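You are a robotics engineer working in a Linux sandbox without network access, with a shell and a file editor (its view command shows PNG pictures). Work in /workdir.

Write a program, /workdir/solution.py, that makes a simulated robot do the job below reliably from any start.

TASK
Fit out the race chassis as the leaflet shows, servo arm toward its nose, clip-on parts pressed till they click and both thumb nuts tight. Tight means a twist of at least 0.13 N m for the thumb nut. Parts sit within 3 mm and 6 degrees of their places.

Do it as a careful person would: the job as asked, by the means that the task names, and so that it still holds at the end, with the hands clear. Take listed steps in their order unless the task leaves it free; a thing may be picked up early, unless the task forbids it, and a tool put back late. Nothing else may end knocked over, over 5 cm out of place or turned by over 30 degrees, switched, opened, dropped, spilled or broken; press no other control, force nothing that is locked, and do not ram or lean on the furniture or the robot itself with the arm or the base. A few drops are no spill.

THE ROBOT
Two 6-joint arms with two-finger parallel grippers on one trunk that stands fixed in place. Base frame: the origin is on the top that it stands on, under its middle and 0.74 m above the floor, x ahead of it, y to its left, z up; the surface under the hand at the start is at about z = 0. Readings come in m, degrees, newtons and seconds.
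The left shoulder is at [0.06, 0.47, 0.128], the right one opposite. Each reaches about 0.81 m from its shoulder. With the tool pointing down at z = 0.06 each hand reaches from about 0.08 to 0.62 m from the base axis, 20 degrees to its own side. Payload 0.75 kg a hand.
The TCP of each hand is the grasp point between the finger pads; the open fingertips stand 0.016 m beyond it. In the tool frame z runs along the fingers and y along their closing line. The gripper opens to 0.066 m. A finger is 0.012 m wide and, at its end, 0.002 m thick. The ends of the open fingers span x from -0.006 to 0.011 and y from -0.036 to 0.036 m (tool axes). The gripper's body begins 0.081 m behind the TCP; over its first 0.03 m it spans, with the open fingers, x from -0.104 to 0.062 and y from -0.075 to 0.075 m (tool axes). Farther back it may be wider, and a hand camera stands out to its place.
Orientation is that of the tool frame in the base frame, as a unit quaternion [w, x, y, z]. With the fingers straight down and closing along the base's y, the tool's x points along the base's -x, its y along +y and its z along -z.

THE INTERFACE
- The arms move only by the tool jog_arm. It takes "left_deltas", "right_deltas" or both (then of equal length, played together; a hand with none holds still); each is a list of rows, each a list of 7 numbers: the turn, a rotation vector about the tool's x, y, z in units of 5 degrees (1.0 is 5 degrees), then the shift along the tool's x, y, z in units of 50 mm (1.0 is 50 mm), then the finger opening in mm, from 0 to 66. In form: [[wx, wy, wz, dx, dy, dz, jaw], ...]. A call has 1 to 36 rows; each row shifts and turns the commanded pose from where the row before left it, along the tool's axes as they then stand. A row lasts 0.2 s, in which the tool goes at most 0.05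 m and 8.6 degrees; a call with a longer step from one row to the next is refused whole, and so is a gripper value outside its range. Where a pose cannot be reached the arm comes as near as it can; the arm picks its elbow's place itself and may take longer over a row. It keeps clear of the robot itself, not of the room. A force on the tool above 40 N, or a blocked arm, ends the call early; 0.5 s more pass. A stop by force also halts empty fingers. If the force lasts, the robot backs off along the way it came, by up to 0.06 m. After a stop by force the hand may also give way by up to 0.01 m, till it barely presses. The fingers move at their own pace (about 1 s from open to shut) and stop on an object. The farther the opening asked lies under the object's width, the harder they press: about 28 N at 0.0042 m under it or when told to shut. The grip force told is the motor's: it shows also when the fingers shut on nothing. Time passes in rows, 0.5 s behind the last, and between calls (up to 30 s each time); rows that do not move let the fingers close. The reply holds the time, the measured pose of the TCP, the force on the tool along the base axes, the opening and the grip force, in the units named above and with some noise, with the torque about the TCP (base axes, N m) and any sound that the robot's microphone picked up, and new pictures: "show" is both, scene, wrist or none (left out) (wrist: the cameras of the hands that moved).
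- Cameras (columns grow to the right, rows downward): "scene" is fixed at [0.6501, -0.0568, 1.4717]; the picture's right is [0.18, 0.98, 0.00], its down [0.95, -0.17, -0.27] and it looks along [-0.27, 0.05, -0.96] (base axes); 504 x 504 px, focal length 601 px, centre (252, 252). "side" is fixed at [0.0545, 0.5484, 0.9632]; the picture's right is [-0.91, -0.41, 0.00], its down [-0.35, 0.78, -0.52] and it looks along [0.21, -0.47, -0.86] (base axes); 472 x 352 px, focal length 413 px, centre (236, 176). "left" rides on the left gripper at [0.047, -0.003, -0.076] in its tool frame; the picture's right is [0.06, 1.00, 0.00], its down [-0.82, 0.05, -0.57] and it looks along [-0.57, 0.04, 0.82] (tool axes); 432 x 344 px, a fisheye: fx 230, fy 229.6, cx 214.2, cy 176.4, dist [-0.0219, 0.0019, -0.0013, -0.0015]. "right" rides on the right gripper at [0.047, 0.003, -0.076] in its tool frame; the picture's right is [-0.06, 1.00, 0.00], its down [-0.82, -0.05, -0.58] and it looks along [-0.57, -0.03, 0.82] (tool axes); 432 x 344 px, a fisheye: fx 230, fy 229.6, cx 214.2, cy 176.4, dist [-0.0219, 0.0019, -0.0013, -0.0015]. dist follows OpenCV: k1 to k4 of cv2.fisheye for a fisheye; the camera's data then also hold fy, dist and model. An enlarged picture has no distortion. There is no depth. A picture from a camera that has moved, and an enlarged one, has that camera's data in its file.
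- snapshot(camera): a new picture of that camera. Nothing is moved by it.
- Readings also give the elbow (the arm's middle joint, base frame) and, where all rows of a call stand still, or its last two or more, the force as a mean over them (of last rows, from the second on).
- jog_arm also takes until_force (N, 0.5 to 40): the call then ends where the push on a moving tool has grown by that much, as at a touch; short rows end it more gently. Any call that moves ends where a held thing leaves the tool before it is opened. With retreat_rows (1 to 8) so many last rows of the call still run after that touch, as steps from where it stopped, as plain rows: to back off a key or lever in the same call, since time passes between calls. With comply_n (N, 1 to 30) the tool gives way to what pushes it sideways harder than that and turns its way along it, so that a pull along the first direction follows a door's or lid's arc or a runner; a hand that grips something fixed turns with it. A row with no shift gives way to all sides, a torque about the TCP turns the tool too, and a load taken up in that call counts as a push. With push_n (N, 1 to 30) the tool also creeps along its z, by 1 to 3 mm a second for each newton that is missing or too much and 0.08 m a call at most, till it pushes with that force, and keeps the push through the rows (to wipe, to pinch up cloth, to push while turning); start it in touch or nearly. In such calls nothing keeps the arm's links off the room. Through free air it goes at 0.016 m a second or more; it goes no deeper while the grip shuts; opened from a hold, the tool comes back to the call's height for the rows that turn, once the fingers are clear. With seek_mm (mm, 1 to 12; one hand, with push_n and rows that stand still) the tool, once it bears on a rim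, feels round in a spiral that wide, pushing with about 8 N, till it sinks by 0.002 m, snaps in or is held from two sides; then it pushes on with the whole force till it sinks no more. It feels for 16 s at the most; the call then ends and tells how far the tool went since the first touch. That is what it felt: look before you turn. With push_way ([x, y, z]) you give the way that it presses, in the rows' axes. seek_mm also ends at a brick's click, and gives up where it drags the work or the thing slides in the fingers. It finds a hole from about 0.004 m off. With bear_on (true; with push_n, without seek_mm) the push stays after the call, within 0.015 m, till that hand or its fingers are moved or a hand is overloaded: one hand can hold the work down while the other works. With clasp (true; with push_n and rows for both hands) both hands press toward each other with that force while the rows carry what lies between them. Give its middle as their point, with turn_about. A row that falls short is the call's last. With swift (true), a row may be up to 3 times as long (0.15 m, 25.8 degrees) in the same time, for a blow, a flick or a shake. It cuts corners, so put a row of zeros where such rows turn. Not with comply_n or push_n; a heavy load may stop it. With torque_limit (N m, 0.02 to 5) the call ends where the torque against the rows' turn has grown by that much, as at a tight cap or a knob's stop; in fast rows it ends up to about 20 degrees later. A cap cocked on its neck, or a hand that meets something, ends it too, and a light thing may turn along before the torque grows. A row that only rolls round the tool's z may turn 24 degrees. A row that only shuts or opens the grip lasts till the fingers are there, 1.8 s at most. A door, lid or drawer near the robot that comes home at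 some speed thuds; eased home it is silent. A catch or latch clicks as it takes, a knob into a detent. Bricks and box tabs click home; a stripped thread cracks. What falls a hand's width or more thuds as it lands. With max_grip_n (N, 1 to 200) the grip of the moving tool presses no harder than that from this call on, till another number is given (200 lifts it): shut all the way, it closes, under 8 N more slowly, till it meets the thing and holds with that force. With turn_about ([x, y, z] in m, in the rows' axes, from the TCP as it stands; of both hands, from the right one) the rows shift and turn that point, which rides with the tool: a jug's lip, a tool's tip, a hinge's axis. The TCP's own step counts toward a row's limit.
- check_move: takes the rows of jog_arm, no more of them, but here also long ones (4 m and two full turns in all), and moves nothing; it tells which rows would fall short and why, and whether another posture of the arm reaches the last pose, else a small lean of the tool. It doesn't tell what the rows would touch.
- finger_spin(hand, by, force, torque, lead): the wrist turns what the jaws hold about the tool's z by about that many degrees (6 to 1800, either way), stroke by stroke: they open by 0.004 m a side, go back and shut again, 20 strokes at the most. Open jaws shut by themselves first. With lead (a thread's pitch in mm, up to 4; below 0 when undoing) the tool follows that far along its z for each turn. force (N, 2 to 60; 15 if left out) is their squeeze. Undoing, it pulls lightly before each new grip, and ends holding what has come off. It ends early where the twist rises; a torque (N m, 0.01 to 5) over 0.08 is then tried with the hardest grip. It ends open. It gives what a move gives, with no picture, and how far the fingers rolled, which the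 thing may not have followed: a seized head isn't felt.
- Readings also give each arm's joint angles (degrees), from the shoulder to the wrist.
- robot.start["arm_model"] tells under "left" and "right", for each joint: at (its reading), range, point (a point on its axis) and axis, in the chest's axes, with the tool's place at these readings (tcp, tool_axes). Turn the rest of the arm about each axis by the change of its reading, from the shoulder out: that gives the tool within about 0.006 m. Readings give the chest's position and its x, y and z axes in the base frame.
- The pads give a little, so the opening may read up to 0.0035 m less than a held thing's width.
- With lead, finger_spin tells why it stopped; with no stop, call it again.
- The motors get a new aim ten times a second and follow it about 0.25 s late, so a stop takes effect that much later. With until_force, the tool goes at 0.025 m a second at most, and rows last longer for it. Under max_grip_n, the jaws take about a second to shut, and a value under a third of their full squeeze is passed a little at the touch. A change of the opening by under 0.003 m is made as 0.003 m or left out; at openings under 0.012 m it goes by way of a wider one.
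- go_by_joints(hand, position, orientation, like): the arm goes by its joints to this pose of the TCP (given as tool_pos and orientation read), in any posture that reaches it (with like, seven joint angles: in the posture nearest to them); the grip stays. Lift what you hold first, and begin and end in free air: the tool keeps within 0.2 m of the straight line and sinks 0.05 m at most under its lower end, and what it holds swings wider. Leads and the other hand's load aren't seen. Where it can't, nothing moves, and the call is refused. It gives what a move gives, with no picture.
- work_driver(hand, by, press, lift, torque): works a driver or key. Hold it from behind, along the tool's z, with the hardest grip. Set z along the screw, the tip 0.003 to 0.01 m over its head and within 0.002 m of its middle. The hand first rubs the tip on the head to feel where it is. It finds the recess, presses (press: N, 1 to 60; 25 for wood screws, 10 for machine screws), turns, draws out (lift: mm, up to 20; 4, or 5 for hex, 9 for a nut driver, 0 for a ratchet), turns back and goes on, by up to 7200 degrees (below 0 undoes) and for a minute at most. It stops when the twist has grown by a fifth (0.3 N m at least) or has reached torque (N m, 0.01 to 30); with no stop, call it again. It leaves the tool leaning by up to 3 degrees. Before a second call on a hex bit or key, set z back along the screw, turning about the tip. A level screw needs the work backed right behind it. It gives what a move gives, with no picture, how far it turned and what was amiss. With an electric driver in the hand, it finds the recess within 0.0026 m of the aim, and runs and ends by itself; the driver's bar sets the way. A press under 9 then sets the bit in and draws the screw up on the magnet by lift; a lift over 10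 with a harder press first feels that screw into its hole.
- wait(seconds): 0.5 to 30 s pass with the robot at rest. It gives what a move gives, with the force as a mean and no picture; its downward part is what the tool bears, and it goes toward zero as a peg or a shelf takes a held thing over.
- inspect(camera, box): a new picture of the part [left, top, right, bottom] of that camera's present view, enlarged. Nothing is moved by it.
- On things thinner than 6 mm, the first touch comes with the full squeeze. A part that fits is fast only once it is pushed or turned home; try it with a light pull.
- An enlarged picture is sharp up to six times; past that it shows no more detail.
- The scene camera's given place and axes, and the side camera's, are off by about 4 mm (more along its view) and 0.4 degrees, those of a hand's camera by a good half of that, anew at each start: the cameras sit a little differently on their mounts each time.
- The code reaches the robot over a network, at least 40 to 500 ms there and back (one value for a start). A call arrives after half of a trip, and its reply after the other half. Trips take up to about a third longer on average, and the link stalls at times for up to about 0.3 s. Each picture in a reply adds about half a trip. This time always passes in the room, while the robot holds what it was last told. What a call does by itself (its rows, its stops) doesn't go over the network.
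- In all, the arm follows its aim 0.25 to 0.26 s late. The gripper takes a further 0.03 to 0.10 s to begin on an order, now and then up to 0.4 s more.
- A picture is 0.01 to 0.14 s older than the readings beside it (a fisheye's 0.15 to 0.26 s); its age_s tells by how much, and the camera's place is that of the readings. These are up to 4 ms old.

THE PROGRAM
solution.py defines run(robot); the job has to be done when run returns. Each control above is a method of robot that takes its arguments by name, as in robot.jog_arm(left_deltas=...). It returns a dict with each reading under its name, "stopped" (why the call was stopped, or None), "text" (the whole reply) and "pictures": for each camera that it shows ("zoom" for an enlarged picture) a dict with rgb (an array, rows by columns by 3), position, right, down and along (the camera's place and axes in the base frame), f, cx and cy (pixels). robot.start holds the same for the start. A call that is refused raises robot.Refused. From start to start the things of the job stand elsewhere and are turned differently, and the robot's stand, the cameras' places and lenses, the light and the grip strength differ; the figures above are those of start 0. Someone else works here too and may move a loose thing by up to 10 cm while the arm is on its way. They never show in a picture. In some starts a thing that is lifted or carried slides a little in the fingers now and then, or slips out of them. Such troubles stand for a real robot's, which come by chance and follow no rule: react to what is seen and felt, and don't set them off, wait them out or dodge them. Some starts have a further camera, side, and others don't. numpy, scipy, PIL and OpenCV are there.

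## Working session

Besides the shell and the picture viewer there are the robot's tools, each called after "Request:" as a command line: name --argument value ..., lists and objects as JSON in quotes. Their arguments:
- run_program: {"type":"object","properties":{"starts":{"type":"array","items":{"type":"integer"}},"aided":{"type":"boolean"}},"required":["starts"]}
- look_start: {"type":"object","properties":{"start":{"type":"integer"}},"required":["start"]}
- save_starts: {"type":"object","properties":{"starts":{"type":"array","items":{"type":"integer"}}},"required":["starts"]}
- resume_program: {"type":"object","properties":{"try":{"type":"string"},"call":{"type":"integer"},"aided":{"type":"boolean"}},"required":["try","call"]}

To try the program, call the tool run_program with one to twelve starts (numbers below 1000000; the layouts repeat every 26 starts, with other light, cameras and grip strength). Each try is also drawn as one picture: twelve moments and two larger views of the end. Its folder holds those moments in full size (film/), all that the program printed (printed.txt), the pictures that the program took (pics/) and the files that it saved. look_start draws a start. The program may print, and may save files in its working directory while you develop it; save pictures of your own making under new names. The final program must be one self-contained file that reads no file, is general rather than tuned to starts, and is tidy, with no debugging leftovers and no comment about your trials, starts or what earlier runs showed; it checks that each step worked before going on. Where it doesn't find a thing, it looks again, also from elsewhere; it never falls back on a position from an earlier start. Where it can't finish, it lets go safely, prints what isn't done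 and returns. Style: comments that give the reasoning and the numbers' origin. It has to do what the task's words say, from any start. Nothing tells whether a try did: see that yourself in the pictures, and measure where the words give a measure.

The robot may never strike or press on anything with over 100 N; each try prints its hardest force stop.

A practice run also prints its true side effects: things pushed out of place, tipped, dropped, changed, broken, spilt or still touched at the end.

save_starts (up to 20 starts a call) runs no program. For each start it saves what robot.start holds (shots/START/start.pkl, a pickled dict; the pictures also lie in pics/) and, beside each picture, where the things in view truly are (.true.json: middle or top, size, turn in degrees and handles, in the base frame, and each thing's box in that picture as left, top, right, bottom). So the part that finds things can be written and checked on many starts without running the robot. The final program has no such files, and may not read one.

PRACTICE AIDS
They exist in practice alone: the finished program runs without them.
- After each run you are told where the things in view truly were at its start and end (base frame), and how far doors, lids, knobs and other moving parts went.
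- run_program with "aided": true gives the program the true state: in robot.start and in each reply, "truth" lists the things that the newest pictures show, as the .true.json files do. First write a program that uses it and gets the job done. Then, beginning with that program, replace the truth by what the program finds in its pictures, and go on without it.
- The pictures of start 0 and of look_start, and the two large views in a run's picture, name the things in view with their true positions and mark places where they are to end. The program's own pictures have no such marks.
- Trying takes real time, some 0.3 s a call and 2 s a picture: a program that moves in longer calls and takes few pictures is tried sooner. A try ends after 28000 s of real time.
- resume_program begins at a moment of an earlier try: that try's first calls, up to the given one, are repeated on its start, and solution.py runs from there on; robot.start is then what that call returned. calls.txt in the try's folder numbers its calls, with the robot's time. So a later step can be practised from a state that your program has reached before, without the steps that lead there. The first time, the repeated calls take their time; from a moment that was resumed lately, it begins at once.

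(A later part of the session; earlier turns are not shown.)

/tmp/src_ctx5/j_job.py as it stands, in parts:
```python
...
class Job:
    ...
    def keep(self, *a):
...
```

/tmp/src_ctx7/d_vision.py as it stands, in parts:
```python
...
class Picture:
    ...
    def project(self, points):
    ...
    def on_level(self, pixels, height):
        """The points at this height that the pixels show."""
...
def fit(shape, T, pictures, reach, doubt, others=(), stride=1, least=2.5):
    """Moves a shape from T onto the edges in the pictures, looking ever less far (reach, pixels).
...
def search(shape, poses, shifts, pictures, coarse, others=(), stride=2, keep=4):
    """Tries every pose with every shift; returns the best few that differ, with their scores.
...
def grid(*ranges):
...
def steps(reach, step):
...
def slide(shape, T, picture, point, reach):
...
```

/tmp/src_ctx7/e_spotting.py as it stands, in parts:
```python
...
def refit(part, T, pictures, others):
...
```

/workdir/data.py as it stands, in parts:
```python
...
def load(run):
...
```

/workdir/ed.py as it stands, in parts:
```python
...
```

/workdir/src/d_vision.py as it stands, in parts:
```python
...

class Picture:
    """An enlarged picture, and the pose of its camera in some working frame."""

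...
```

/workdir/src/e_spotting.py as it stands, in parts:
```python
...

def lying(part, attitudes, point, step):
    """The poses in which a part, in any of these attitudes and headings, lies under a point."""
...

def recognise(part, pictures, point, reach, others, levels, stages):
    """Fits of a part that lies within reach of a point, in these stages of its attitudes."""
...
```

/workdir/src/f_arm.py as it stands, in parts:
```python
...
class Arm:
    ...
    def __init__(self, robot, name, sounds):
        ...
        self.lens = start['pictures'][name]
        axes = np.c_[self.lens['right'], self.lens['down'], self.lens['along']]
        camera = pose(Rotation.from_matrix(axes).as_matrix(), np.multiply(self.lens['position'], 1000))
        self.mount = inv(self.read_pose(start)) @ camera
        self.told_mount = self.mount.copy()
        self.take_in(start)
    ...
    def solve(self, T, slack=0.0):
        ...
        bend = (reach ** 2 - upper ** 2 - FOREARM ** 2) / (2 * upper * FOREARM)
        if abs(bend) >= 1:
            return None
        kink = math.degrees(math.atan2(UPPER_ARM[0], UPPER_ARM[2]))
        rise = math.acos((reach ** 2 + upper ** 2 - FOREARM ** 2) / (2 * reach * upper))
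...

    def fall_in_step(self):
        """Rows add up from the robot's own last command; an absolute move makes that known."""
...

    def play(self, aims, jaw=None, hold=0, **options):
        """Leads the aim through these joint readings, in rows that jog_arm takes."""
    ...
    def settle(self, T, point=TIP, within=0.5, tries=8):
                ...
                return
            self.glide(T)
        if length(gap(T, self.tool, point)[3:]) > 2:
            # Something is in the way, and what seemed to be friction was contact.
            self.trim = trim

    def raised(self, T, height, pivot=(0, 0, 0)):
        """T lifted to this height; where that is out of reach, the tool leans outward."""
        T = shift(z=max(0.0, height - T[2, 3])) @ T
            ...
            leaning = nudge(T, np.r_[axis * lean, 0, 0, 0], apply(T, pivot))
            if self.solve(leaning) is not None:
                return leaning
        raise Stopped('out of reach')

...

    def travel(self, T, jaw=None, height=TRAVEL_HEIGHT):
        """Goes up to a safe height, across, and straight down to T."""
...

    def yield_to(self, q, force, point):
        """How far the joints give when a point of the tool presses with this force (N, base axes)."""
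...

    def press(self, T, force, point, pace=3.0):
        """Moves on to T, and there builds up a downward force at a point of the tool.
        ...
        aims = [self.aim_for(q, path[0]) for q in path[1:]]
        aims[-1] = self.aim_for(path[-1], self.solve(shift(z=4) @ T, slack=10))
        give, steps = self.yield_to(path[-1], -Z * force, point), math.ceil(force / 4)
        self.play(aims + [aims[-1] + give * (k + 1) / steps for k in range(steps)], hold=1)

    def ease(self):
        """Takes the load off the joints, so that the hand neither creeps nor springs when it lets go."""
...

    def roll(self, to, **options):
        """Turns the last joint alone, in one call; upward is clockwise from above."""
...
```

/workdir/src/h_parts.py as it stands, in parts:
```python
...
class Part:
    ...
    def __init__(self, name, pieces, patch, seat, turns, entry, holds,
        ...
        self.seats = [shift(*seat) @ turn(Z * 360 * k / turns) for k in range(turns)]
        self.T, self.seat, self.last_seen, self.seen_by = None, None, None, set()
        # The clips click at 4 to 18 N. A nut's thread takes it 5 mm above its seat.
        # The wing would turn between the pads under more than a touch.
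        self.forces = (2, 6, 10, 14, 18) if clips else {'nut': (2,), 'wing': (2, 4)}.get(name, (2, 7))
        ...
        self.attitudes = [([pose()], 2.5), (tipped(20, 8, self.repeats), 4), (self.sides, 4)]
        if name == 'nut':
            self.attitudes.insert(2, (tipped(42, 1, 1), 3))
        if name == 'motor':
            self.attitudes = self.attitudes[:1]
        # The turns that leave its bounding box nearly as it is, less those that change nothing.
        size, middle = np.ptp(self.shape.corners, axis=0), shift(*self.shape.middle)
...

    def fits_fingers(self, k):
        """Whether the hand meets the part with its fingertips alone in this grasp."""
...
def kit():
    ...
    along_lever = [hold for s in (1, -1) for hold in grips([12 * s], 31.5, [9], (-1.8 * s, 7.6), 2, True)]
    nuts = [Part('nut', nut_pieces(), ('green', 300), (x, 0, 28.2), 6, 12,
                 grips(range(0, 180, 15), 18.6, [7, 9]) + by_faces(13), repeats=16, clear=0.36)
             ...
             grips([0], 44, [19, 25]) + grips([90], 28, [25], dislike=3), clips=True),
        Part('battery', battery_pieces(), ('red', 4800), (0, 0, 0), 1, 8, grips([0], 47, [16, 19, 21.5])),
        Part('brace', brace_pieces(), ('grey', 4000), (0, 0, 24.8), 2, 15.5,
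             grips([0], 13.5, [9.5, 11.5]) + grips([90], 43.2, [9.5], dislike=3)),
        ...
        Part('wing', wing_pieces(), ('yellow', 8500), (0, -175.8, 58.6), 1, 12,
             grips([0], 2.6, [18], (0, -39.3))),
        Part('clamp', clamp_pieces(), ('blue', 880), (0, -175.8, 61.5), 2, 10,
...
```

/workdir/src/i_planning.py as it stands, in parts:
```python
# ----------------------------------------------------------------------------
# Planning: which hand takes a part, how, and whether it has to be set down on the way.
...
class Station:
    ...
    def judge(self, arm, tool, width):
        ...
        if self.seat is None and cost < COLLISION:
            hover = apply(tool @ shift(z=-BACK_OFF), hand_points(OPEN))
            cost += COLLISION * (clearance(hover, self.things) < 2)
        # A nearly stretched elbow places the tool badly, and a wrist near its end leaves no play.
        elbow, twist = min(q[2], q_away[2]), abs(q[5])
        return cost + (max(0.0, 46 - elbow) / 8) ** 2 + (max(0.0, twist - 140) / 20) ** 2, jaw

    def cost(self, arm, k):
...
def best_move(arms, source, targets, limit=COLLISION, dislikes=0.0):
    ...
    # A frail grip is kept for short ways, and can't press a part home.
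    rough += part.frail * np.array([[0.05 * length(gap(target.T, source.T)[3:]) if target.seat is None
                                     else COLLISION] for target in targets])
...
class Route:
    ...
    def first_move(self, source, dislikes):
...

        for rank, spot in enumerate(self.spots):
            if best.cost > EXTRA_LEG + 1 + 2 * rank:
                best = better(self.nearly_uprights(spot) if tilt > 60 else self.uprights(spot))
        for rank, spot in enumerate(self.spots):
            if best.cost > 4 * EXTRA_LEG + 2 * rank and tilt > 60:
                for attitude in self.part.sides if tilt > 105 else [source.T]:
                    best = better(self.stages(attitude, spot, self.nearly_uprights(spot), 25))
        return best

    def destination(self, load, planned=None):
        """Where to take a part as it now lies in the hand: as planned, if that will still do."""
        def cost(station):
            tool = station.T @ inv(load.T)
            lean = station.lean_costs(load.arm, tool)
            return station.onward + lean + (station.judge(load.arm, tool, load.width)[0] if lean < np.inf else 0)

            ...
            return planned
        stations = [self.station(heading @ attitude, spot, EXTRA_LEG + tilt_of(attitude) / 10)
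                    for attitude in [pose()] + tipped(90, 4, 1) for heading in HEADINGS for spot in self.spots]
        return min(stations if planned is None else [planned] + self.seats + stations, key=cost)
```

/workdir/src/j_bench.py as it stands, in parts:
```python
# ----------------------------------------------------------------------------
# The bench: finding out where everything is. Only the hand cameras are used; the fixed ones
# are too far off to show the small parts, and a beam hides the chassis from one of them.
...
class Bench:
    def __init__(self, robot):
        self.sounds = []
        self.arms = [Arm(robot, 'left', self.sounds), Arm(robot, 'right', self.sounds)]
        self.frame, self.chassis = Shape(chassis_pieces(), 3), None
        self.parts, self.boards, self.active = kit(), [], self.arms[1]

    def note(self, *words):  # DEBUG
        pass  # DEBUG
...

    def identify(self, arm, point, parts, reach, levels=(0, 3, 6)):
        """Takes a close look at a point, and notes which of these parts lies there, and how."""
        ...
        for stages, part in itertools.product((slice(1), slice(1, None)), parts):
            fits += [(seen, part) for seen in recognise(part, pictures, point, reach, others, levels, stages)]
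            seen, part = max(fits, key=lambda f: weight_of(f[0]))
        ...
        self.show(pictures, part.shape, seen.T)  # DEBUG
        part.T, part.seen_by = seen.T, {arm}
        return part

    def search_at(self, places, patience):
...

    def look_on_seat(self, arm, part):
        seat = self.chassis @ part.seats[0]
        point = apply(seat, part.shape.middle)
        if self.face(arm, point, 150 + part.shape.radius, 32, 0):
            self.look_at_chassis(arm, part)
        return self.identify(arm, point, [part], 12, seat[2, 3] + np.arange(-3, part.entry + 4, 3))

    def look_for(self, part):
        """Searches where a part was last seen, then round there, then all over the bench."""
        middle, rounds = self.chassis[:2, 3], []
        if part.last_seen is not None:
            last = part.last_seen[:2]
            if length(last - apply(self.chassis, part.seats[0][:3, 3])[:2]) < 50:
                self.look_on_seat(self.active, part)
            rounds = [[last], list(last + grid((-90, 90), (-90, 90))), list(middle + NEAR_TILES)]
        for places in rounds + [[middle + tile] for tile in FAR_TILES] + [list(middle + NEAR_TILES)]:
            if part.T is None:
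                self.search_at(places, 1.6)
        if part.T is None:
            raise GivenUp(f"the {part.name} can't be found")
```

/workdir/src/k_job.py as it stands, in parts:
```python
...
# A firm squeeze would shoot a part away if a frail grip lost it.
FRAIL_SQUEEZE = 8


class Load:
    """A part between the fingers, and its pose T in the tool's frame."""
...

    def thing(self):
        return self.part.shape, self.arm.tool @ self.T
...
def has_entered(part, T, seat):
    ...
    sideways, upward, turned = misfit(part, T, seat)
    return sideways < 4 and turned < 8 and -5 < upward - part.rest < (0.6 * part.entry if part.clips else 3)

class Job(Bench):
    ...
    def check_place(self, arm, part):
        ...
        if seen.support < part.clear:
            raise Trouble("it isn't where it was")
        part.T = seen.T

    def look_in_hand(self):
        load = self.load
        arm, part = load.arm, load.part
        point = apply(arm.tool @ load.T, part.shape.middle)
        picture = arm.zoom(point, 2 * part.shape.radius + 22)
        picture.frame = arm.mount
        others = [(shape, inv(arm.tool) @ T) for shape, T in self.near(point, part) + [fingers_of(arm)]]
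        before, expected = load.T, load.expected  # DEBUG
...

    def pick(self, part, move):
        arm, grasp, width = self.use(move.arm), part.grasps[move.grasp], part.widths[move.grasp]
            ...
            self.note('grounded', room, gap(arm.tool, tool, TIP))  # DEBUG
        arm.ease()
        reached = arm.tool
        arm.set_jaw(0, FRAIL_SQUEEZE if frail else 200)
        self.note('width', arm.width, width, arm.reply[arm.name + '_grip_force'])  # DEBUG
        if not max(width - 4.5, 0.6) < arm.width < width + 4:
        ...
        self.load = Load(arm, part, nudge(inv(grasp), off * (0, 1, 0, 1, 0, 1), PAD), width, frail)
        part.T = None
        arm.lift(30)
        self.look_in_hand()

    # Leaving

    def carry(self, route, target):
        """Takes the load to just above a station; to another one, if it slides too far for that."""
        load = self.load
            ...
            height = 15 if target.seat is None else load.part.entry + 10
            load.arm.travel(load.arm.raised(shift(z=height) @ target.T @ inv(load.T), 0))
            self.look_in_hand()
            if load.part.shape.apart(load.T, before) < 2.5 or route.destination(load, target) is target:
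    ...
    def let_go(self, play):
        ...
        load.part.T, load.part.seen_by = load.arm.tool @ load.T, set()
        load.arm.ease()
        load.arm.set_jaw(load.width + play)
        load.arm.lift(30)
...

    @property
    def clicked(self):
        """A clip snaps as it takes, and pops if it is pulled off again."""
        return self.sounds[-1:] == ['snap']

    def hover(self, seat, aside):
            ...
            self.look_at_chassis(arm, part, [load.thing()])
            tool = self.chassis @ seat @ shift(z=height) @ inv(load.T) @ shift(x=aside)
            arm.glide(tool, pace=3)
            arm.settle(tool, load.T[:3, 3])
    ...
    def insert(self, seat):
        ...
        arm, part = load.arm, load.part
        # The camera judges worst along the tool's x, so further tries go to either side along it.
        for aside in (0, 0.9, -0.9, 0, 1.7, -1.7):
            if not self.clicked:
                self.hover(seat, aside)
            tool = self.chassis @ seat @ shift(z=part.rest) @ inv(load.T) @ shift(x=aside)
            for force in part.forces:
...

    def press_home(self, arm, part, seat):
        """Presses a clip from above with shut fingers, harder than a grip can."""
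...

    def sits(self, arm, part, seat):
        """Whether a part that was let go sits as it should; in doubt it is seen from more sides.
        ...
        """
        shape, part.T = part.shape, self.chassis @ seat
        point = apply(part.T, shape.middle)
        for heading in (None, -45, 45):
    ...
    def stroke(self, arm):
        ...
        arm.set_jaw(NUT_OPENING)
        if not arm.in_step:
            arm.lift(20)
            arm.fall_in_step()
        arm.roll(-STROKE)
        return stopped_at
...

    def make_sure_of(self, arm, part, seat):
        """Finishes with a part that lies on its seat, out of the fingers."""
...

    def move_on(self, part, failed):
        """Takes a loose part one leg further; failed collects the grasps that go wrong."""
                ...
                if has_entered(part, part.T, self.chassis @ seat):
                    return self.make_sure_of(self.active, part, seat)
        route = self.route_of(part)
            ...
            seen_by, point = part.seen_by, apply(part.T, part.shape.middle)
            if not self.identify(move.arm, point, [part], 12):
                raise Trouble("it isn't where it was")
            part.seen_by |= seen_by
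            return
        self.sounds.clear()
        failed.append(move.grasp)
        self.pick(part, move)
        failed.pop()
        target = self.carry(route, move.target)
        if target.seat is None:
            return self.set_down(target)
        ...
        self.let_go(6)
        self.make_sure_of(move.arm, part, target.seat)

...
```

```bash
cd /workdir && ls shots | tr '\n' ' '; python - <<'EOF'
import pickle,glob,cv2
from tools import montage
ims=[]
for s in (27,28,30,31,36,37):
    L=pickle.load(open(f'runs/030_start{s}/log.pkl','rb'));P=L[0][1]['pictures']
    print(s,list(P),P['scene']['position'],P['scene']['f'])
    ims.append(P['scene']['rgb'][...,::-1].copy())
montage(ims,cols=3,size=500)
EOF
```

```text
0 1 10 11 12 13 14 15 16 17 18 19 2 20 21 22 23 24 25 26 27 3 4 5 52 6 7 8 9 27 ['scene', 'right', 'left', 'side'] [0.0045 0.9401 0.9791] 692.4
28 ['scene', 'right', 'left', 'side'] [-0.1079 -0.1356  1.0742] 485.0
30 ['scene', 'right', 'left', 'side'] [0.5958 0.1821 1.458 ] 633.9
31 ['scene', 'right', 'left', 'side'] [0.4753 0.3326 1.0812] 454.3
36 ['scene', 'right', 'left', 'side'] [0.0205 0.0294 1.1399] 486.4
37 ['scene', 'right', 'left', 'side'] [ 0.1995 -0.2077  1.5068] 679.3
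```

View /workdir/pics/m.png

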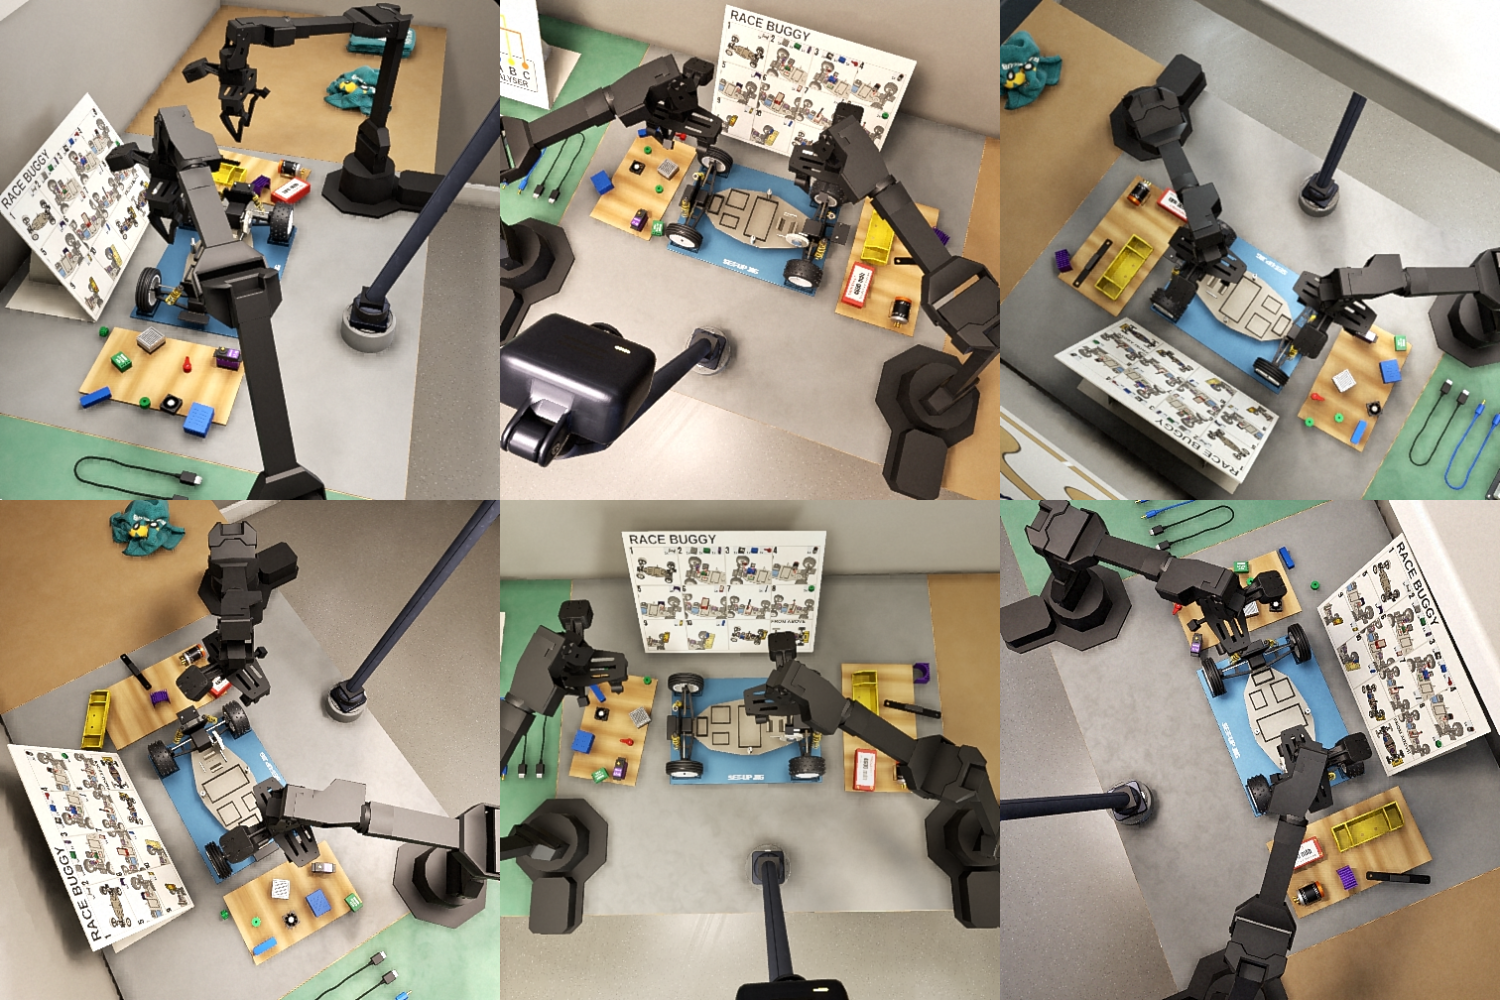

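```bash
cd /workdir && cp -r src /tmp/src_ctx8 && cat src/b_shapes.py | sed -n 60,155p && cat t_plan.py
```

```text
def rod(diameter, low, high, colour, at=(0, 0), axis=2, edges='ends sides', tip=None):
    """A cylinder, or a cone if the diameter of its tip is given."""
    sides = 32 if diameter > 25 else 24 if diameter > 9 else 16
    return Solid(ring(disc(diameter, at, sides), low, axis),
                 ring(disc(tip or diameter, at, sides), high, axis), colour, edges=edges)


def box(x, y, low, high, colour, at=(0, 0), rounding=0.0, edges='ends sides'):
    outline = rect(x - 2 * rounding, y - 2 * rounding, at=at)
    return Solid(ring(outline, low + rounding), ring(outline, high - rounding), colour,
                 rounding, edges)


def mark(outline, level, colour, axis=2, facing=1):
    return Mark(ring(outline, level, axis), np.eye(3)[axis] * facing, colour)


class Shape:
    """A rigid set of solids and marks."""

    def __init__(self, pieces, spacing=1.5):
        self.pieces = pieces
        self.solids = [p for p in pieces if p.planes is not None]
        self.planes = np.concatenate([s.planes for s in self.solids])
        self.first_plane = np.cumsum([0] + [len(s.planes) for s in self.solids[:-1]])
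        # For lines of sight, a rounded solid counts as the largest sharp one that fits in it.
        self.cores = self.planes.astype(np.float32)
        self.cores[:, 3] -= np.concatenate([[0.43 * s.rounding] * len(s.planes) for s in self.solids])
        self.corners = np.concatenate([s.corners + s.rounding * np.sign(s.corners - s.corners.mean(0))
                                       for s in self.solids])
        self.middle = (self.corners.min(0) + self.corners.max(0)) / 2
        self.radius = np.linalg.norm(self.corners - self.middle, axis=1).max()
        rows = []
        for index, piece in enumerate(pieces):
            centre = piece.corners.mean(0)
            for a, b, n1, n2 in piece.edges:
                count = self.samples_on(a, b, spacing)
                along = unit(b - a)
                out = (a + b) / 2 - centre if piece.planes is None else n1 + n2
                out = unit(out - along * (out @ along))
                share = min(1.0, length(b - a) / spacing)
                for t in (np.arange(count) + 0.5) / count:
                    rows.append(np.r_[a + t * (b - a), along, n1, n2, out,
                                      piece.rounding, share, index])
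        rows = np.array(rows).reshape(-1, 18)
        self.point, self.along, self.n1, self.n2, self.out = np.split(rows[:, :15], 5, axis=1)
        self.rounding, self.share, self.piece = rows[:, 15], rows[:, 16], rows[:, 17].astype(int)
        self.is_mark = np.array([p.planes is None for p in pieces])[self.piece]
        self.colour = np.array([p.colour for p in pieces])[self.piece]
        # Facets that meet at under 25 degrees stand for a round face, which has no crease.
        self.sharp = self.is_mark | ((self.n1 * self.n2).sum(1) < math.cos(math.radians(25)))
        self.sharp &= np.array([p.creased for p in pieces])[self.piece]

    @staticmethod
    def samples_on(a, b, spacing):
        return max(1, round(length(b - a) / spacing))

    def apart(self, T, U):
        """How far the shape's corners lie apart in two poses, at the most."""
        return np.linalg.norm(apply(T, self.corners) - apply(U, self.corners), axis=1).max()

    def spans(self, eye, points, grow=0.0):
        """Where the rays from eye (0) to points (1) enter and leave each solid."""
        planes = self.cores
        rate = (points - eye).astype(np.float32) @ planes[:, :3].T
        rate[np.abs(rate) < 1e-9] = 1e-9
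        t = (planes[:, 3] + np.float32(grow) - planes[:, :3] @ eye.astype(np.float32)) / rate
        return (np.maximum.reduceat(np.where(rate < 0, t, 0), self.first_plane, axis=1),
                np.minimum.reduceat(np.where(rate > 0, t, 9), self.first_plane, axis=1))

    def hides(self, eye, points, grow=-0.15):
        enter, leave = self.spans(eye, points, grow)
        return ((enter < leave) & (enter < 1)).any(1)

    def distance(self, points):
        """Distance of points from the shape; a little short of the truth off its edges."""
        over = points @ self.planes[:, :3].T - self.planes[:, 3]
        return np.maximum.reduceat(over, self.first_plane, axis=1).min(1)

    def edge_points(self, eye, which):
        """The chosen samples as seen from eye: place, outward way, is outline, faces the eye."""
        sight = unit(eye - self.point[which])
        out, along = self.out[which], self.along[which]
        c1, c2 = (self.n1[which] * sight).sum(1), (self.n2[which] * sight).sum(1)
        outline = (c1 > 0) != (c2 > 0)
        across = unit(np.cross(along, sight))
        across *= np.where((across * out).sum(1) < 0, -1, 1)[:, None]
        # The outline of a rounded edge lies where the line of sight grazes it.
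        place = self.point[which] + self.rounding[which, None] * np.where(outline[:, None], across, out)
        # A crease next to a face that is seen edge-on can't be told from the outline.
        crease = self.sharp[which] & (np.minimum(c1, c2) > 0.12)
        return place, across, outline, outline | crease


"""planner costs for parts on their side at the staging spots and on the board, all chassis places"""
import sys,time,pickle,numpy as np,build,glob
build.build(['rec.py']);exec(open('solution.py').read())
S=pickle.load(open('states/028_start37_641.pkl','rb'))
class F:
    start=S['start'];Refused=KeyError
J=Job(F());J.note=lambda *a:None
names=sys.argv[1].split(',')
rng=np.random.default_rng(1)
for cx,cy in [(325,-15),(375,35),(325,-115),(375,-65),(325,85)]:
    J.chassis=shift(cx,cy+10,28)@pose(S['chassis'][:3,:3]);J.boards=[(BOARDS[1],shift(cx+10,cy+325)),(BOARDS[0],shift(cx+10,cy-300))]
    for name in names:
        k=[p.name for p in J.parts].index(name);part=J.parts[k]
        for i,p in enumerate(J.parts): p.seat=p.seats[0] if i<k else None;p.T=None
        side=-1 if name in('heat sink',) else 1
        att=turn(Z*rng.uniform(0,360))@(turn(Y*90)@turn(Z*-12) if name=='servo arm' else turn(X*90))
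        part.T=shift(z=6)@resting(part,att,np.array([cx+rng.uniform(-100,100),cy+side*rng.uniform(270,380)]))
        out=[];t=time.time()
        for leg in range(4):
            route=J.route_of(part)
            try: m=J.plan(route,[])
            except Trouble: out.append('NONE');break
            out.append(f"{m.arm.name[0]} c{m.cost:.1f} w{part.widths[m.grasp]:.0f} {180-tilt_of(m.source.tools[m.grasp]):.0f}>{180-tilt_of(m.target.tools[m.grasp]):.0f} "+('seat' if m.target.seat is not None else f"t{tilt_of(m.target.T):.0f}@{m.target.T[0,3]:.0f},{m.target.T[1,3]:.0f}"))
            if m.target.seat is not None: break
            part.T=m.target.rests
        print(cx,cy,name,len(route.spots),' | '.join(out),f'{time.time()-t:.0f}s',flush=True)
```

```bash
cd /workdir && cat > /tmp/e1.py <<'EOF'
from ed import sub
sub('src/d_vision.py',[
('''class Picture:
''','''def camera_pose(data):
    """Where the robot tells that a picture's camera is; its x is right and its y down."""
    axes = np.c_[data['right'], data['down'], data['along']]
    return pose(Rotation.from_matrix(axes).as_matrix(), np.multiply(data['position'], 1000))


class Picture:
''')])
sub('src/f_arm.py',[
('''        axes = np.c_[self.lens['right'], self.lens['down'], self.lens['along']]
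        camera = pose(Rotation.from_matrix(axes).as_matrix(), np.multiply(self.lens['position'], 1000))
        self.mount = inv(self.read_pose(start)) @ camera
''','''        self.mount = inv(self.read_pose(start)) @ camera_pose(self.lens)
'''),
('''        if abs(bend) >= 1:
            return None
''','''        # With the wrist right over the shoulder, the waist could stand any way.
        if abs(bend) >= 1 or math.hypot(x, y) < 60 - 3 * slack:
            return None
'''),
(('''    def fall_in_step(self):''','''    def play(self'''),'''    def set_aim(self, aim):
        """A short step by the joints. It is more exact than a row, and rows add up from it."""
        T = self.place(aim)
        x, y, z, w = Rotation.from_matrix(T[:3, :3]).as_quat()
        try:
            reply = self.call('go_by_joints', hand=self.name, position=(T[:3, 3] / 1000).tolist(),
                              orientation=[float(v) for v in (w, x, y, z)],
                              like=np.insert(aim, 2, 0).tolist())
        except self.robot.Refused:
            return self.play([aim], hold=1)
        self.aim, self.in_step = aim, True
        if reply['stopped']:
            self.lose_step(reply['stopped'])

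'''),
('''                return
            self.glide(T)
''','''                return
            if length(error[3:]) > 8 or length(error[:3]) > 4:
                self.glide(T)
            else:
                q, before = self.line(T)[-1], self.joints
                self.set_aim(self.aim_for(q, before))
                self.learn_lead(q - before)
'''),
('''    def raised(self, T, height, pivot=(0, 0, 0)):
        """T lifted to this height; where that is out of reach, the tool leans outward."""''',
'''    def raised(self, T, height, pivot=(0, 0, 0), elbow=0):
        """T lifted to this height; where the elbow would have to stretch, the tool leans outward."""'''),
('''            if self.solve(leaning) is not None:
                return leaning
''','''            q = self.solve(leaning)
            if q is not None and q[2] > elbow:
                return leaning
'''),
(('''    def travel(self, T''','''    def yield_to'''),'''    def sweep(self, T, height):
        """Joints that lead across to above T, at about this height."""
        start = self.joints
        way = self.solve(self.raised(T, height)) - start
        count = math.ceil(np.abs(way / (3, 3, 4, 5, 5, 7)).max()) + 2
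        path = [start + way * (1 - math.cos(math.pi * k / count)) / 2 for k in range(1, count + 1)]
        # Joints that turn evenly may let the tool dip on the way.
        return [q if self.place(q)[2, 3] > height - 10
                else self.solve(self.raised(self.place(q), height - 10)) for q in path]

    def travel(self, T, jaw=None, height=TRAVEL_HEIGHT):
        """Goes up to a safe height, across, and straight down to T."""
        if self.tool[2, 3] < height - 10:
            self.glide(self.raised(self.tool, height), pace=20, hold=0, free=False)
        if not self.in_step:
            self.ease()
        self.follow(self.sweep(T, height), jaw, hold=2)
        if T[2, 3] < height - 0.1:
            self.glide(T, pace=15, hold=2)

'''),
('''        aims[-1] = self.aim_for(path[-1], self.solve(shift(z=4) @ T, slack=10))
''','''        aims[-1] = self.sinking_aim(path[-1])
'''),
('''    def press(self, T''','''    def sinking_aim(self, q):
        """The aim at which a tool that comes from above stops at these joints."""
        return self.aim_for(q, self.solve(shift(z=4) @ self.place(q), slack=20))

    def press(self, T'''),
(('''    def ease(self):''','''    def roll('''),'''    def ease(self, bearing=False):
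        """Takes the load off the joints, so that the hand neither creeps nor springs when it lets go.

        bearing: their friction still leans downward, since a slight pull would undo a clip.
        """
        self.set_aim(self.sinking_aim(self.joints) if bearing else self.idle_aim())

'''),
])
sub('src/e_spotting.py',[
('''def lying(part''','''def changes(before, after):
    """What is new in a fixed camera's picture: how striking each patch is, and its middle pixel."""
    old, new = (cv2.GaussianBlur(p.rgb.astype(np.float32), (0, 0), 1.2) + 10 for p in (before, after))
    new *= np.median(old / new, axis=(0, 1))
    # The chassis may have shifted by two pixels on its jig, and grain stays under 12 grey levels.
    near = np.ones((5, 5))
    excess = np.clip(np.maximum(new - cv2.dilate(old, near), cv2.erode(old, near) - new).max(2) - 12, 0, 30)
    count, labels = cv2.connectedComponents(cv2.dilate(np.uint8(excess > 0), np.ones((11, 11))))
    patches = [cv2.moments(excess * (labels == k)) for k in range(1, count)]
    return [(m['m00'], np.array([m['m10'], m['m01']]) / m['m00']) for m in patches if m['m00'] > 150]


def lying(part'''),
(('''def recognise(''',None),'''def recognise(part, pictures, point, reach, others, aloft, stages):
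    """Fits of a part that lies within reach of a point, in these stages of its attitudes.

    It lies on the table or a board, or else aloft, at about the point's own height.
    """
    shape, fits = part.shape, []
    coarse, stride = 0.55 + shape.radius / 70, max(2, round(shape.radius / 12))
    shifts = grid(steps(reach, 1.6 * coarse), steps(reach, 1.6 * coarse), steps(12, 3) if aloft else (0, 3, 6))
    for attitudes, step in (part.attitudes + part.tumbled * part.dropped)[stages]:
        poses = lying(part, attitudes, point, step * coarse)
        if aloft:
            poses = [shift(z=point[2] - apply(T, shape.middle)[2]) @ T for T in poses]
        found = search(shape, poses, shifts, pictures, coarse, others, stride)
        fits += [refit(part, T, pictures, others) for _, T in found]
        if max(fits, key=weight_of).support > part.clear + 0.15:
            break
    return fits
''')])
sub('src/h_parts.py',[
('''        self.T, self.seat, self.last_seen, self.seen_by = None, None, None, set()
''','''        self.T, self.seat, self.last_seen, self.seen_by = None, None, None, set()
        self.dropped, self.silent_tries = False, 0
'''),
('''        if name == 'nut':
            self.attitudes.insert(2, (tipped(42, 1, 1), 3))
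        if name == 'motor':
            self.attitudes = self.attitudes[:1]
''','''        # After a fall it may lie any way.
        self.tumbled = [(tipped(180, 1, 1), 2.5)] + [(tipped(degrees, 8, self.repeats), 4)
                                                     for degrees in (45, 160, 68, 135, 112)]
        if name == 'nut':
            self.attitudes.insert(2, self.tumbled.pop(1))
        if name == 'motor':
            self.attitudes = self.attitudes[:1]
            self.tumbled = [([turn(Y * degrees), turn(Y * -degrees)], 3) for degrees in (20, 45, 90, 68)]
'''),
('''    def fits_fingers(self, k):''','''    def is_at(self, T):
        """Notes the part's pose. The motor's roll about its axis can't be seen, and counts as none."""
        if self.name == 'motor':
            T = T @ shift(z=18) @ turn(X * math.degrees(math.atan2(-T[2, 1], T[2, 2]))) @ shift(z=-18)
        self.T = T

    def fits_fingers(self, k):'''),
('''(0, 0, 0), 1, 8, grips([0], 47, [16, 19, 21.5])),''','''(0, 0, 0), 1, 8,
             grips([0], 47, [16, 19, 21.5]) + by_faces(24.8)),'''),
('''             grips([0], 2.6, [18], (0, -39.3))),''','''             grips([0], 2.6, [18], (0, -39.3)) + by_ribs),'''),
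('''    nuts = [Part(''','''    by_ribs = [hold for x in (44.5, -44.5, 75.5, -75.5) for hold in grips([90], 3, [19], (x, -22), abs(x) / 12)]
    nuts = [Part('''),
])
sub('src/i_planning.py',[
('''            hover = apply(tool @ shift(z=-BACK_OFF), hand_points(OPEN))
            cost += COLLISION * (clearance(hover, self.things) < 2)
''','''            hover = apply(tool @ shift(z=-BACK_OFF), hand_points(OPEN))
            cost += COLLISION * (clearance(np.r_[hover, hover + 25 * Z, hover + 50 * Z], self.things) < 2)
'''),
('''        elbow, twist = min(q[2], q_away[2]), abs(q[5])
        return cost + (max(0.0, 46 - elbow) / 8) ** 2 + (max(0.0, twist - 140) / 20) ** 2, jaw
''','''        stretch, twist = (50 if self.seat is None else 58) - min(q[2], q_away[2]), abs(q[5]) - 140
        return cost + (max(0.0, stretch) / 8) ** 2 + (max(0.0, twist) / 20) ** 2, jaw
'''),
('''[[0.05 * length(gap''','''[[0.1 * length(gap'''),
(('''        for rank, spot in enumerate(self.spots):
            if best.cost > 4 * EXTRA_LEG''','''    def destination'''),'''        for rank, spot in enumerate(self.spots):
            if best.cost > 4 * EXTRA_LEG + 2 * rank and tilt > 30:
                for attitude in [source.T] if abs(tilt - 90) < 15 and best.arm else self.part.sides:
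                    best = better(self.stages(attitude, spot, self.nearly_uprights(spot), 25))
        # Out of a nook, any way of lying on the open table is a step forward.
        if best.arm is None:
            best = better(self.anyhow())
        return best

    def anyhow(self):
        return [self.station(heading @ attitude, spot, EXTRA_LEG + tilt_of(attitude) / 10)
                for attitude in [pose()] + tipped(90, 4, 1) + tipped(180, 1, 1)
                for heading in HEADINGS for spot in self.spots]

'''),
('''        stations = [self.station(heading @ attitude, spot, EXTRA_LEG + tilt_of(attitude) / 10)
                    for attitude in [pose()] + tipped(90, 4, 1) for heading in HEADINGS for spot in self.spots]
        return min(stations if planned is None else [planned] + self.seats + stations, key=cost)''',
'''        return min(([] if planned is None else [planned] + self.seats) + self.anyhow(), key=cost)'''),
])
sub('src/j_bench.py',[
(('''# The bench: finding''','''# ---------------------------------------------------------------------------'''),'''# The bench: finding out where everything is. That is done with the hand cameras; the fixed
# ones are too far off to show the small parts well, and only tell where something has fallen.
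'''),
('''        self.sounds = []
''','''        self.robot, self.sounds = robot, []
'''),
('''        self.parts, self.boards, self.active = kit(), [], self.arms[1]
''','''        self.parts, self.boards, self.active = kit(), [], self.arms[1]
        self.outlooks, self.surveyed = {}, []
'''),
('''    def identify(self, arm, point, parts, reach, levels=(0, 3, 6)):''','''    def identify(self, arm, point, parts, reach, aloft=False):'''),
('''recognise(part, pictures, point, reach, others, levels, stages)''','''recognise(part, pictures, point, reach, others, aloft, stages)'''),
('''        part.T, part.seen_by = seen.T, {arm}
        return part
''','''        part.is_at(seen.T)
        part.seen_by = {arm}
        return part
'''),
(('''    def look_on_seat(''',None),'''    def look_on_seat(self, arm, part):
        point = apply(self.chassis @ part.seats[0], part.shape.middle + Z * part.entry / 2)
        if self.face(arm, point, 150 + part.shape.radius, 32, 0):
            self.look_at_chassis(arm, part)
        return self.identify(arm, point, [part], 12, aloft=True)

    def survey(self):
        """The fixed cameras' pictures of the chassis and its jig, with both hands out of the way."""
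        self.park(self.active)
        corners, pictures = apply(self.chassis, grid((-160, 160), (-250, 220), (-28, 70))), []
        for name, data in self.robot.start['pictures'].items():
            if name in ('scene', 'side'):
                whole = Picture(data, camera_pose(data))
                pixels = np.clip(whole.project(corners), 0, whole.size).astype(int)
                box = self.outlooks.setdefault(name, np.r_[pixels.min(0), pixels.max(0)].tolist())
                if min(box[2] - box[0], box[3] - box[1]) > 40:
                    data = self.robot.inspect(camera=name, box=box)['pictures']['zoom']
                    pictures.append(Picture(data, camera_pose(data)))
        return pictures

    def resting_places(self, part, picture, pixel):
        """Points on a line of sight, 20 mm apart or more; first those at which a part is borne."""
        points = np.array([picture.on_level(pixel, height) for height in range(125, 4, -3)])
        sunk = points - Z * np.ptp(part.shape.corners, axis=0).min() / 2
        things, places = [(TABLE, pose())] + self.boards + self.objects(part), []
        gaps = np.array([clearance(point[None], things) for point in sunk])
        for point in points[np.argsort(np.maximum(np.abs(gaps), 2), kind='stable')]:
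            if all(length(point - place) > 20 for place in places):
                places.append(point)
        return places[:3]

    def look_on_chassis(self, part):
        """Looks closely at what has changed on the chassis and its jig since the part was taken."""
        clues = []
        for before, after in zip(self.surveyed, self.survey()):
            # The chassis shows how far off the camera's told place is.
            guess = slide(self.frame, self.chassis, before, self.chassis[:3, 3], 21)
            seen = fit(self.frame, guess, [before], 8, (0.5, 0.5, 1, 5, 5, 2), self.objects()[1:])
            after.frame = self.chassis @ inv(seen.T) @ before.frame
            grain = length(after.frame[:3, 3] - self.chassis[:3, 3]) / after.f
            self.keep('survey', part.name, before, after, self.chassis)  # DEBUG
            for weight, pixel in changes(before, after):
                places = self.resting_places(part, after, pixel)
                clues += [(weight * grain ** 2 * 0.4 ** rank, place) for rank, place in enumerate(places)]
        tried = []
        for weight, place in sorted(clues, key=lambda clue: -clue[0]):
            if part.T is None and len(tried) < 5 and all(length(place - other) > 12 for other in tried):
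                tried.append(place)
                self.note('clue', round(weight), place)  # DEBUG
                self.identify(self.arm_for(place), place, [part], 10 + part.shape.radius / 3, aloft=True)

    def look_for(self, part):
        """Searches where a part was last seen, then round there, then all over the bench."""
        middle, rounds = self.chassis[:2, 3], []
        if part.last_seen is not None:
            last = part.last_seen[:2]
            if length(part.last_seen - apply(self.chassis @ part.seats[0], part.shape.middle)) < 20:
                self.look_on_seat(self.active, part)
            rounds = [[last], list(last + grid((-90, 90), (-90, 90))), list(middle + NEAR_TILES)]
        if part.T is None and part.dropped:
            self.look_on_chassis(part)
        for places in rounds + [[middle + tile] for tile in FAR_TILES] + [list(middle + NEAR_TILES)]:
            if part.T is None:
                self.search_at(places, 1.6)
        if part.T is None and not part.dropped:
            # It may have fallen unnoticed, or have been laid on the jig.
            part.dropped = True
            self.look_for(part)
        if part.T is None:
            raise GivenUp(f"the {part.name} can't be found")
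'''),
])
sub('src/k_job.py',[
('''FRAIL_SQUEEZE = 8
''','''FRAIL_SQUEEZE = 8
# Where a part catches, further tries go this far aside (tool axes); the camera judges x worst.
ASIDES = [(0, 0), (0.9, 0), (-0.9, 0), (0, 1), (0, -1), (1.7, 0), (-1.7, 0)]
'''),
('''    def thing(self):''','''    @property
    def is_held(self):
        return self.arm.width > max(self.width - 7, 0.6)

    def thing(self):'''),
('''-5 < upward - part.rest < (0.6 * part.entry if part.clips else 3)''','''-5 < upward - part.rest < 0.6 * (part.entry - part.rest)'''),
('''            raise Trouble("it isn't where it was")
        part.T = seen.T
''','''            raise Trouble("it isn't where it was")
        part.is_at(seen.T)
'''),
('''        arm, part = load.arm, load.part
        point = apply(arm.tool @ load.T, part.shape.middle)
''','''        arm, part = load.arm, load.part
        if not load.is_held:
            raise Trouble('it has slipped out')
        point = apply(arm.tool @ load.T, part.shape.middle)
'''),
('''    def pick(self, part, move):''','''    def way_out(self):
        """How far the load has to be drawn aside from under something, before it can go up."""
        load = self.load
        points = np.r_[apply(load.T, load.part.shape.point[::3]), hand_points(load.width)]
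        points, things = apply(load.arm.tool, points), self.objects(load.part)
        least = min(clearance(points, things), 0) - 1

        def is_free(start, end):
            way = np.linspace(start, end, math.ceil(length(end - start) / 2.5) + 1)
            return all(clearance(points + step, things) > least for step in way)

        for distance in range(0, 91, 15):
            for heading in HEADINGS[:1 + 11 * (distance > 0)]:
                aside = heading[:3, 0] * distance + 4 * Z
                if is_free(4 * Z, aside) and is_free(aside, aside + 100 * Z):
                    # The margin makes up for the 1 mm that was allowed for.
                    return heading[:3, 0] * (distance + 6) * (distance > 0)
        return np.zeros(3)

    def pick(self, part, move):'''),
('''        part.T = None
        arm.lift(30)
''','''        part.T = None
        aside = self.way_out()
        if aside.any():
            self.note('way out', aside)  # DEBUG
            arm.lift(4)
            arm.glide(shift(*aside) @ arm.tool, pace=4, free=False)
        arm.lift(30)
'''),
('''    def carry(self, route, target):''','''    def carrying_height(self, T):
        """A frail grip may well lose its load, so that goes as low as the things round it allow."""
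        load = self.load
        points = np.r_[apply(load.T, load.part.shape.corners), hand_points(load.width)]
        for height in (45, 75, 110) if load.frail else ():
            if all(clearance(apply(load.arm.place(q), points), self.obstacles(load.part)) > 8
                   for q in load.arm.sweep(T, height)):
                return height
        return TRAVEL_HEIGHT

    def carry(self, route, target):'''),
('''            load.arm.travel(load.arm.raised(shift(z=height) @ target.T @ inv(load.T), 0))
''','''            tool = load.arm.raised(shift(z=height) @ target.T @ inv(load.T), 0)
            load.arm.travel(tool, height=self.carrying_height(tool))
'''),
('''        load.arm.ease()
        load.arm.set_jaw(load.width + play)''','''        load.arm.ease(bearing=True)
        load.arm.set_jaw(load.width + play)'''),
('''@ inv(load.T) @ shift(x=aside)
            arm.glide''','''@ inv(load.T) @ shift(*aside)
            arm.glide'''),
('''        # The camera judges worst along the tool's x, so further tries go to either side along it.
        for aside in (0, 0.9, -0.9, 0, 1.7, -1.7):
''','''        for aside in ASIDES:
'''),
('''shift(z=part.rest) @ inv(load.T) @ shift(x=aside)''','''shift(z=part.rest) @ inv(load.T) @ shift(*aside)'''),
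('''            arm.ease()
            self.look_in_hand()
            self.look_at_chassis(arm, part, [load.thing()])
            self.note('seated\'''','''            arm.ease(bearing=True)
            self.look_in_hand()
            self.look_at_chassis(arm, part, [load.thing()])
            self.note('seated\''''),
(('''    def press_home(''','''    def sits('''),'''    def press_home(self, part, seat):
        """Presses a clip from above with shut fingers, harder than a grip can; with either hand."""
        rise, overs = part.entry + 4, {}
        top = apply(self.chassis @ seat, (0, 0, part.shape.corners[:, 2].max() + rise))
        for arm in self.arms:
            # The fingertips lie along the chassis, across the heat sink's fins.
            with contextlib.suppress(Stopped):
                overs[arm] = arm.raised(shift(*top) @ upright(90 * arm.side) @ shift(*-TIP), 0, TIP, elbow=52)
        for arm in sorted(overs, key=lambda arm: -tilt_of(overs[arm]) - 6 * (arm is self.active)):
            if self.clicked or tilt_of(overs[arm]) < 155:
                return
            self.use(arm).travel(overs[arm], 0)
            arm.settle(overs[arm], within=1)
            for force in (6, 12, 17, 21, 25):
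                if not self.clicked:
                    arm.press(shift(z=-rise) @ overs[arm], force, TIP)
                    self.note('top press', arm.name, force, gap(arm.tool, shift(z=-rise) @ overs[arm], TIP), np.array(arm.reply[arm.name + '_contact_force']), self.sounds)  # DEBUG
            arm.ease()
            arm.lift(30)
            arm.set_jaw(40)

'''),
('''    def sits(self, arm, part, seat):''','''    def sits(self, part, seat):'''),
('''        shape, part.T = part.shape, self.chassis @ seat
''','''        arm, shape, part.T = self.active, part.shape, self.chassis @ seat
'''),
('''        if not arm.in_step:
            arm.lift(20)
            arm.fall_in_step()
''',''''''),
(('''    def make_sure_of(''','''    def move_on('''),'''    def make_sure_of(self, part, seat):
        """Finishes with a part that lies on its seat. One that stays loose is taken and put on anew."""
        if part.clips and not self.clicked:
            self.press_home(part, seat)
        sits, silent = part.name == 'nut' or self.sits(part, seat), part.clips and not self.clicked
        part.silent_tries += silent
        if sits and not silent:
            part.seat = seat
        elif sits and part.silent_tries > 2 or self.clicked:
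            part.seat = seat
            self.doubts.append(f'the {part.name} ' + ('gave no click' if silent else 'clicked, but looks askew'))

    def recover(self, part):
        """Frees the hand: a part that is still held is laid on the table, not dropped."""
        arm, load = self.active, self.load
        if load is not None and load.is_held and not self.clicked:
            with contextlib.suppress(*self.troubles):
                route = self.route_of(part)
                self.set_down(self.carry(route, route.destination(load)))
        if self.load is not None:
            part.T, part.dropped = arm.tool @ load.T, True
        if part.T is not None:
            part.last_seen = apply(part.T, part.shape.middle)
        self.load = part.T = None
        with contextlib.suppress(*self.troubles):
            arm.ease(bearing=True)
            arm.set_jaw(max(arm.jaw, arm.width + 8))
            arm.lift(30)

'''),
('''self.make_sure_of(self.active, part, seat)''','''self.make_sure_of(part, seat)'''),
('''self.make_sure_of(move.arm, part, target.seat)''','''self.make_sure_of(part, target.seat)'''),
('''            if not self.identify(move.arm, point, [part], 12):
''','''            aloft = apply(part.T, part.shape.corners)[:, 2].min() > 8
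            if not self.identify(move.arm, point, [part], 12, aloft):
'''),
('''        self.sounds.clear()
        for _ in range(20):
            try:
''','''        self.sounds.clear()
        self.surveyed = []
        for _ in range(20):
            try:
                self.surveyed = self.surveyed or self.survey()
'''),
])
EOF
python /tmp/e1.py && export OMP_NUM_THREADS=1 OPENBLAS_NUM_THREADS=1 && python t_plan.py "servo arm,clamp"
```

```text
325 -15 servo arm 5 l c17.2 w13 2>2 t90@124,101 | l c11.2 w32 30>41 t20@126,98 | l c0.1 w16 0>0 seat 13s
325 -15 clamp 4 l c9.0 w52 30>40 t20@134,98 | r c0.2 w52 5>5 seat 1s
375 35 servo arm 5 l c17.3 w13 2>2 t90@146,10 | l c11.3 w32 30>41 t20@147,8 | l c0.1 w16 0>0 seat 11s
375 35 clamp 5 l c9.0 w52 30>40 t20@149,2 | r c0.2 w52 5>5 seat 1s
325 -115 servo arm 5 l c18.0 w13 2>2 t90@137,90 | l c12.0 w32 40>31 t20@136,92 | l c0.5 w16 0>0 seat 24s
325 -115 clamp 4 l c9.0 w52 30>40 t20@133,102 | r c0.2 w52 5>5 seat 1s
375 -65 servo arm 5 l c17.7 w13 2>2 t90@158,-5 | r c11.7 w32 25>46 t20@157,-2 | l c0.1 w16 0>0 seat 9s
375 -65 clamp 5 l c9.0 w52 30>40 t20@149,2 | r c0.2 w52 5>5 seat 1s
325 85 servo arm 5 l c17.8 w13 3>3 t90@118,8 | l c11.7 w32 25>46 t20@118,6 | l c0.4 w16 0>0 seat 9s
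325 85 clamp 5 l c9.1 w52 30>40 t20@133,102 | r c0.3 w52 5>5 seat 2s
```

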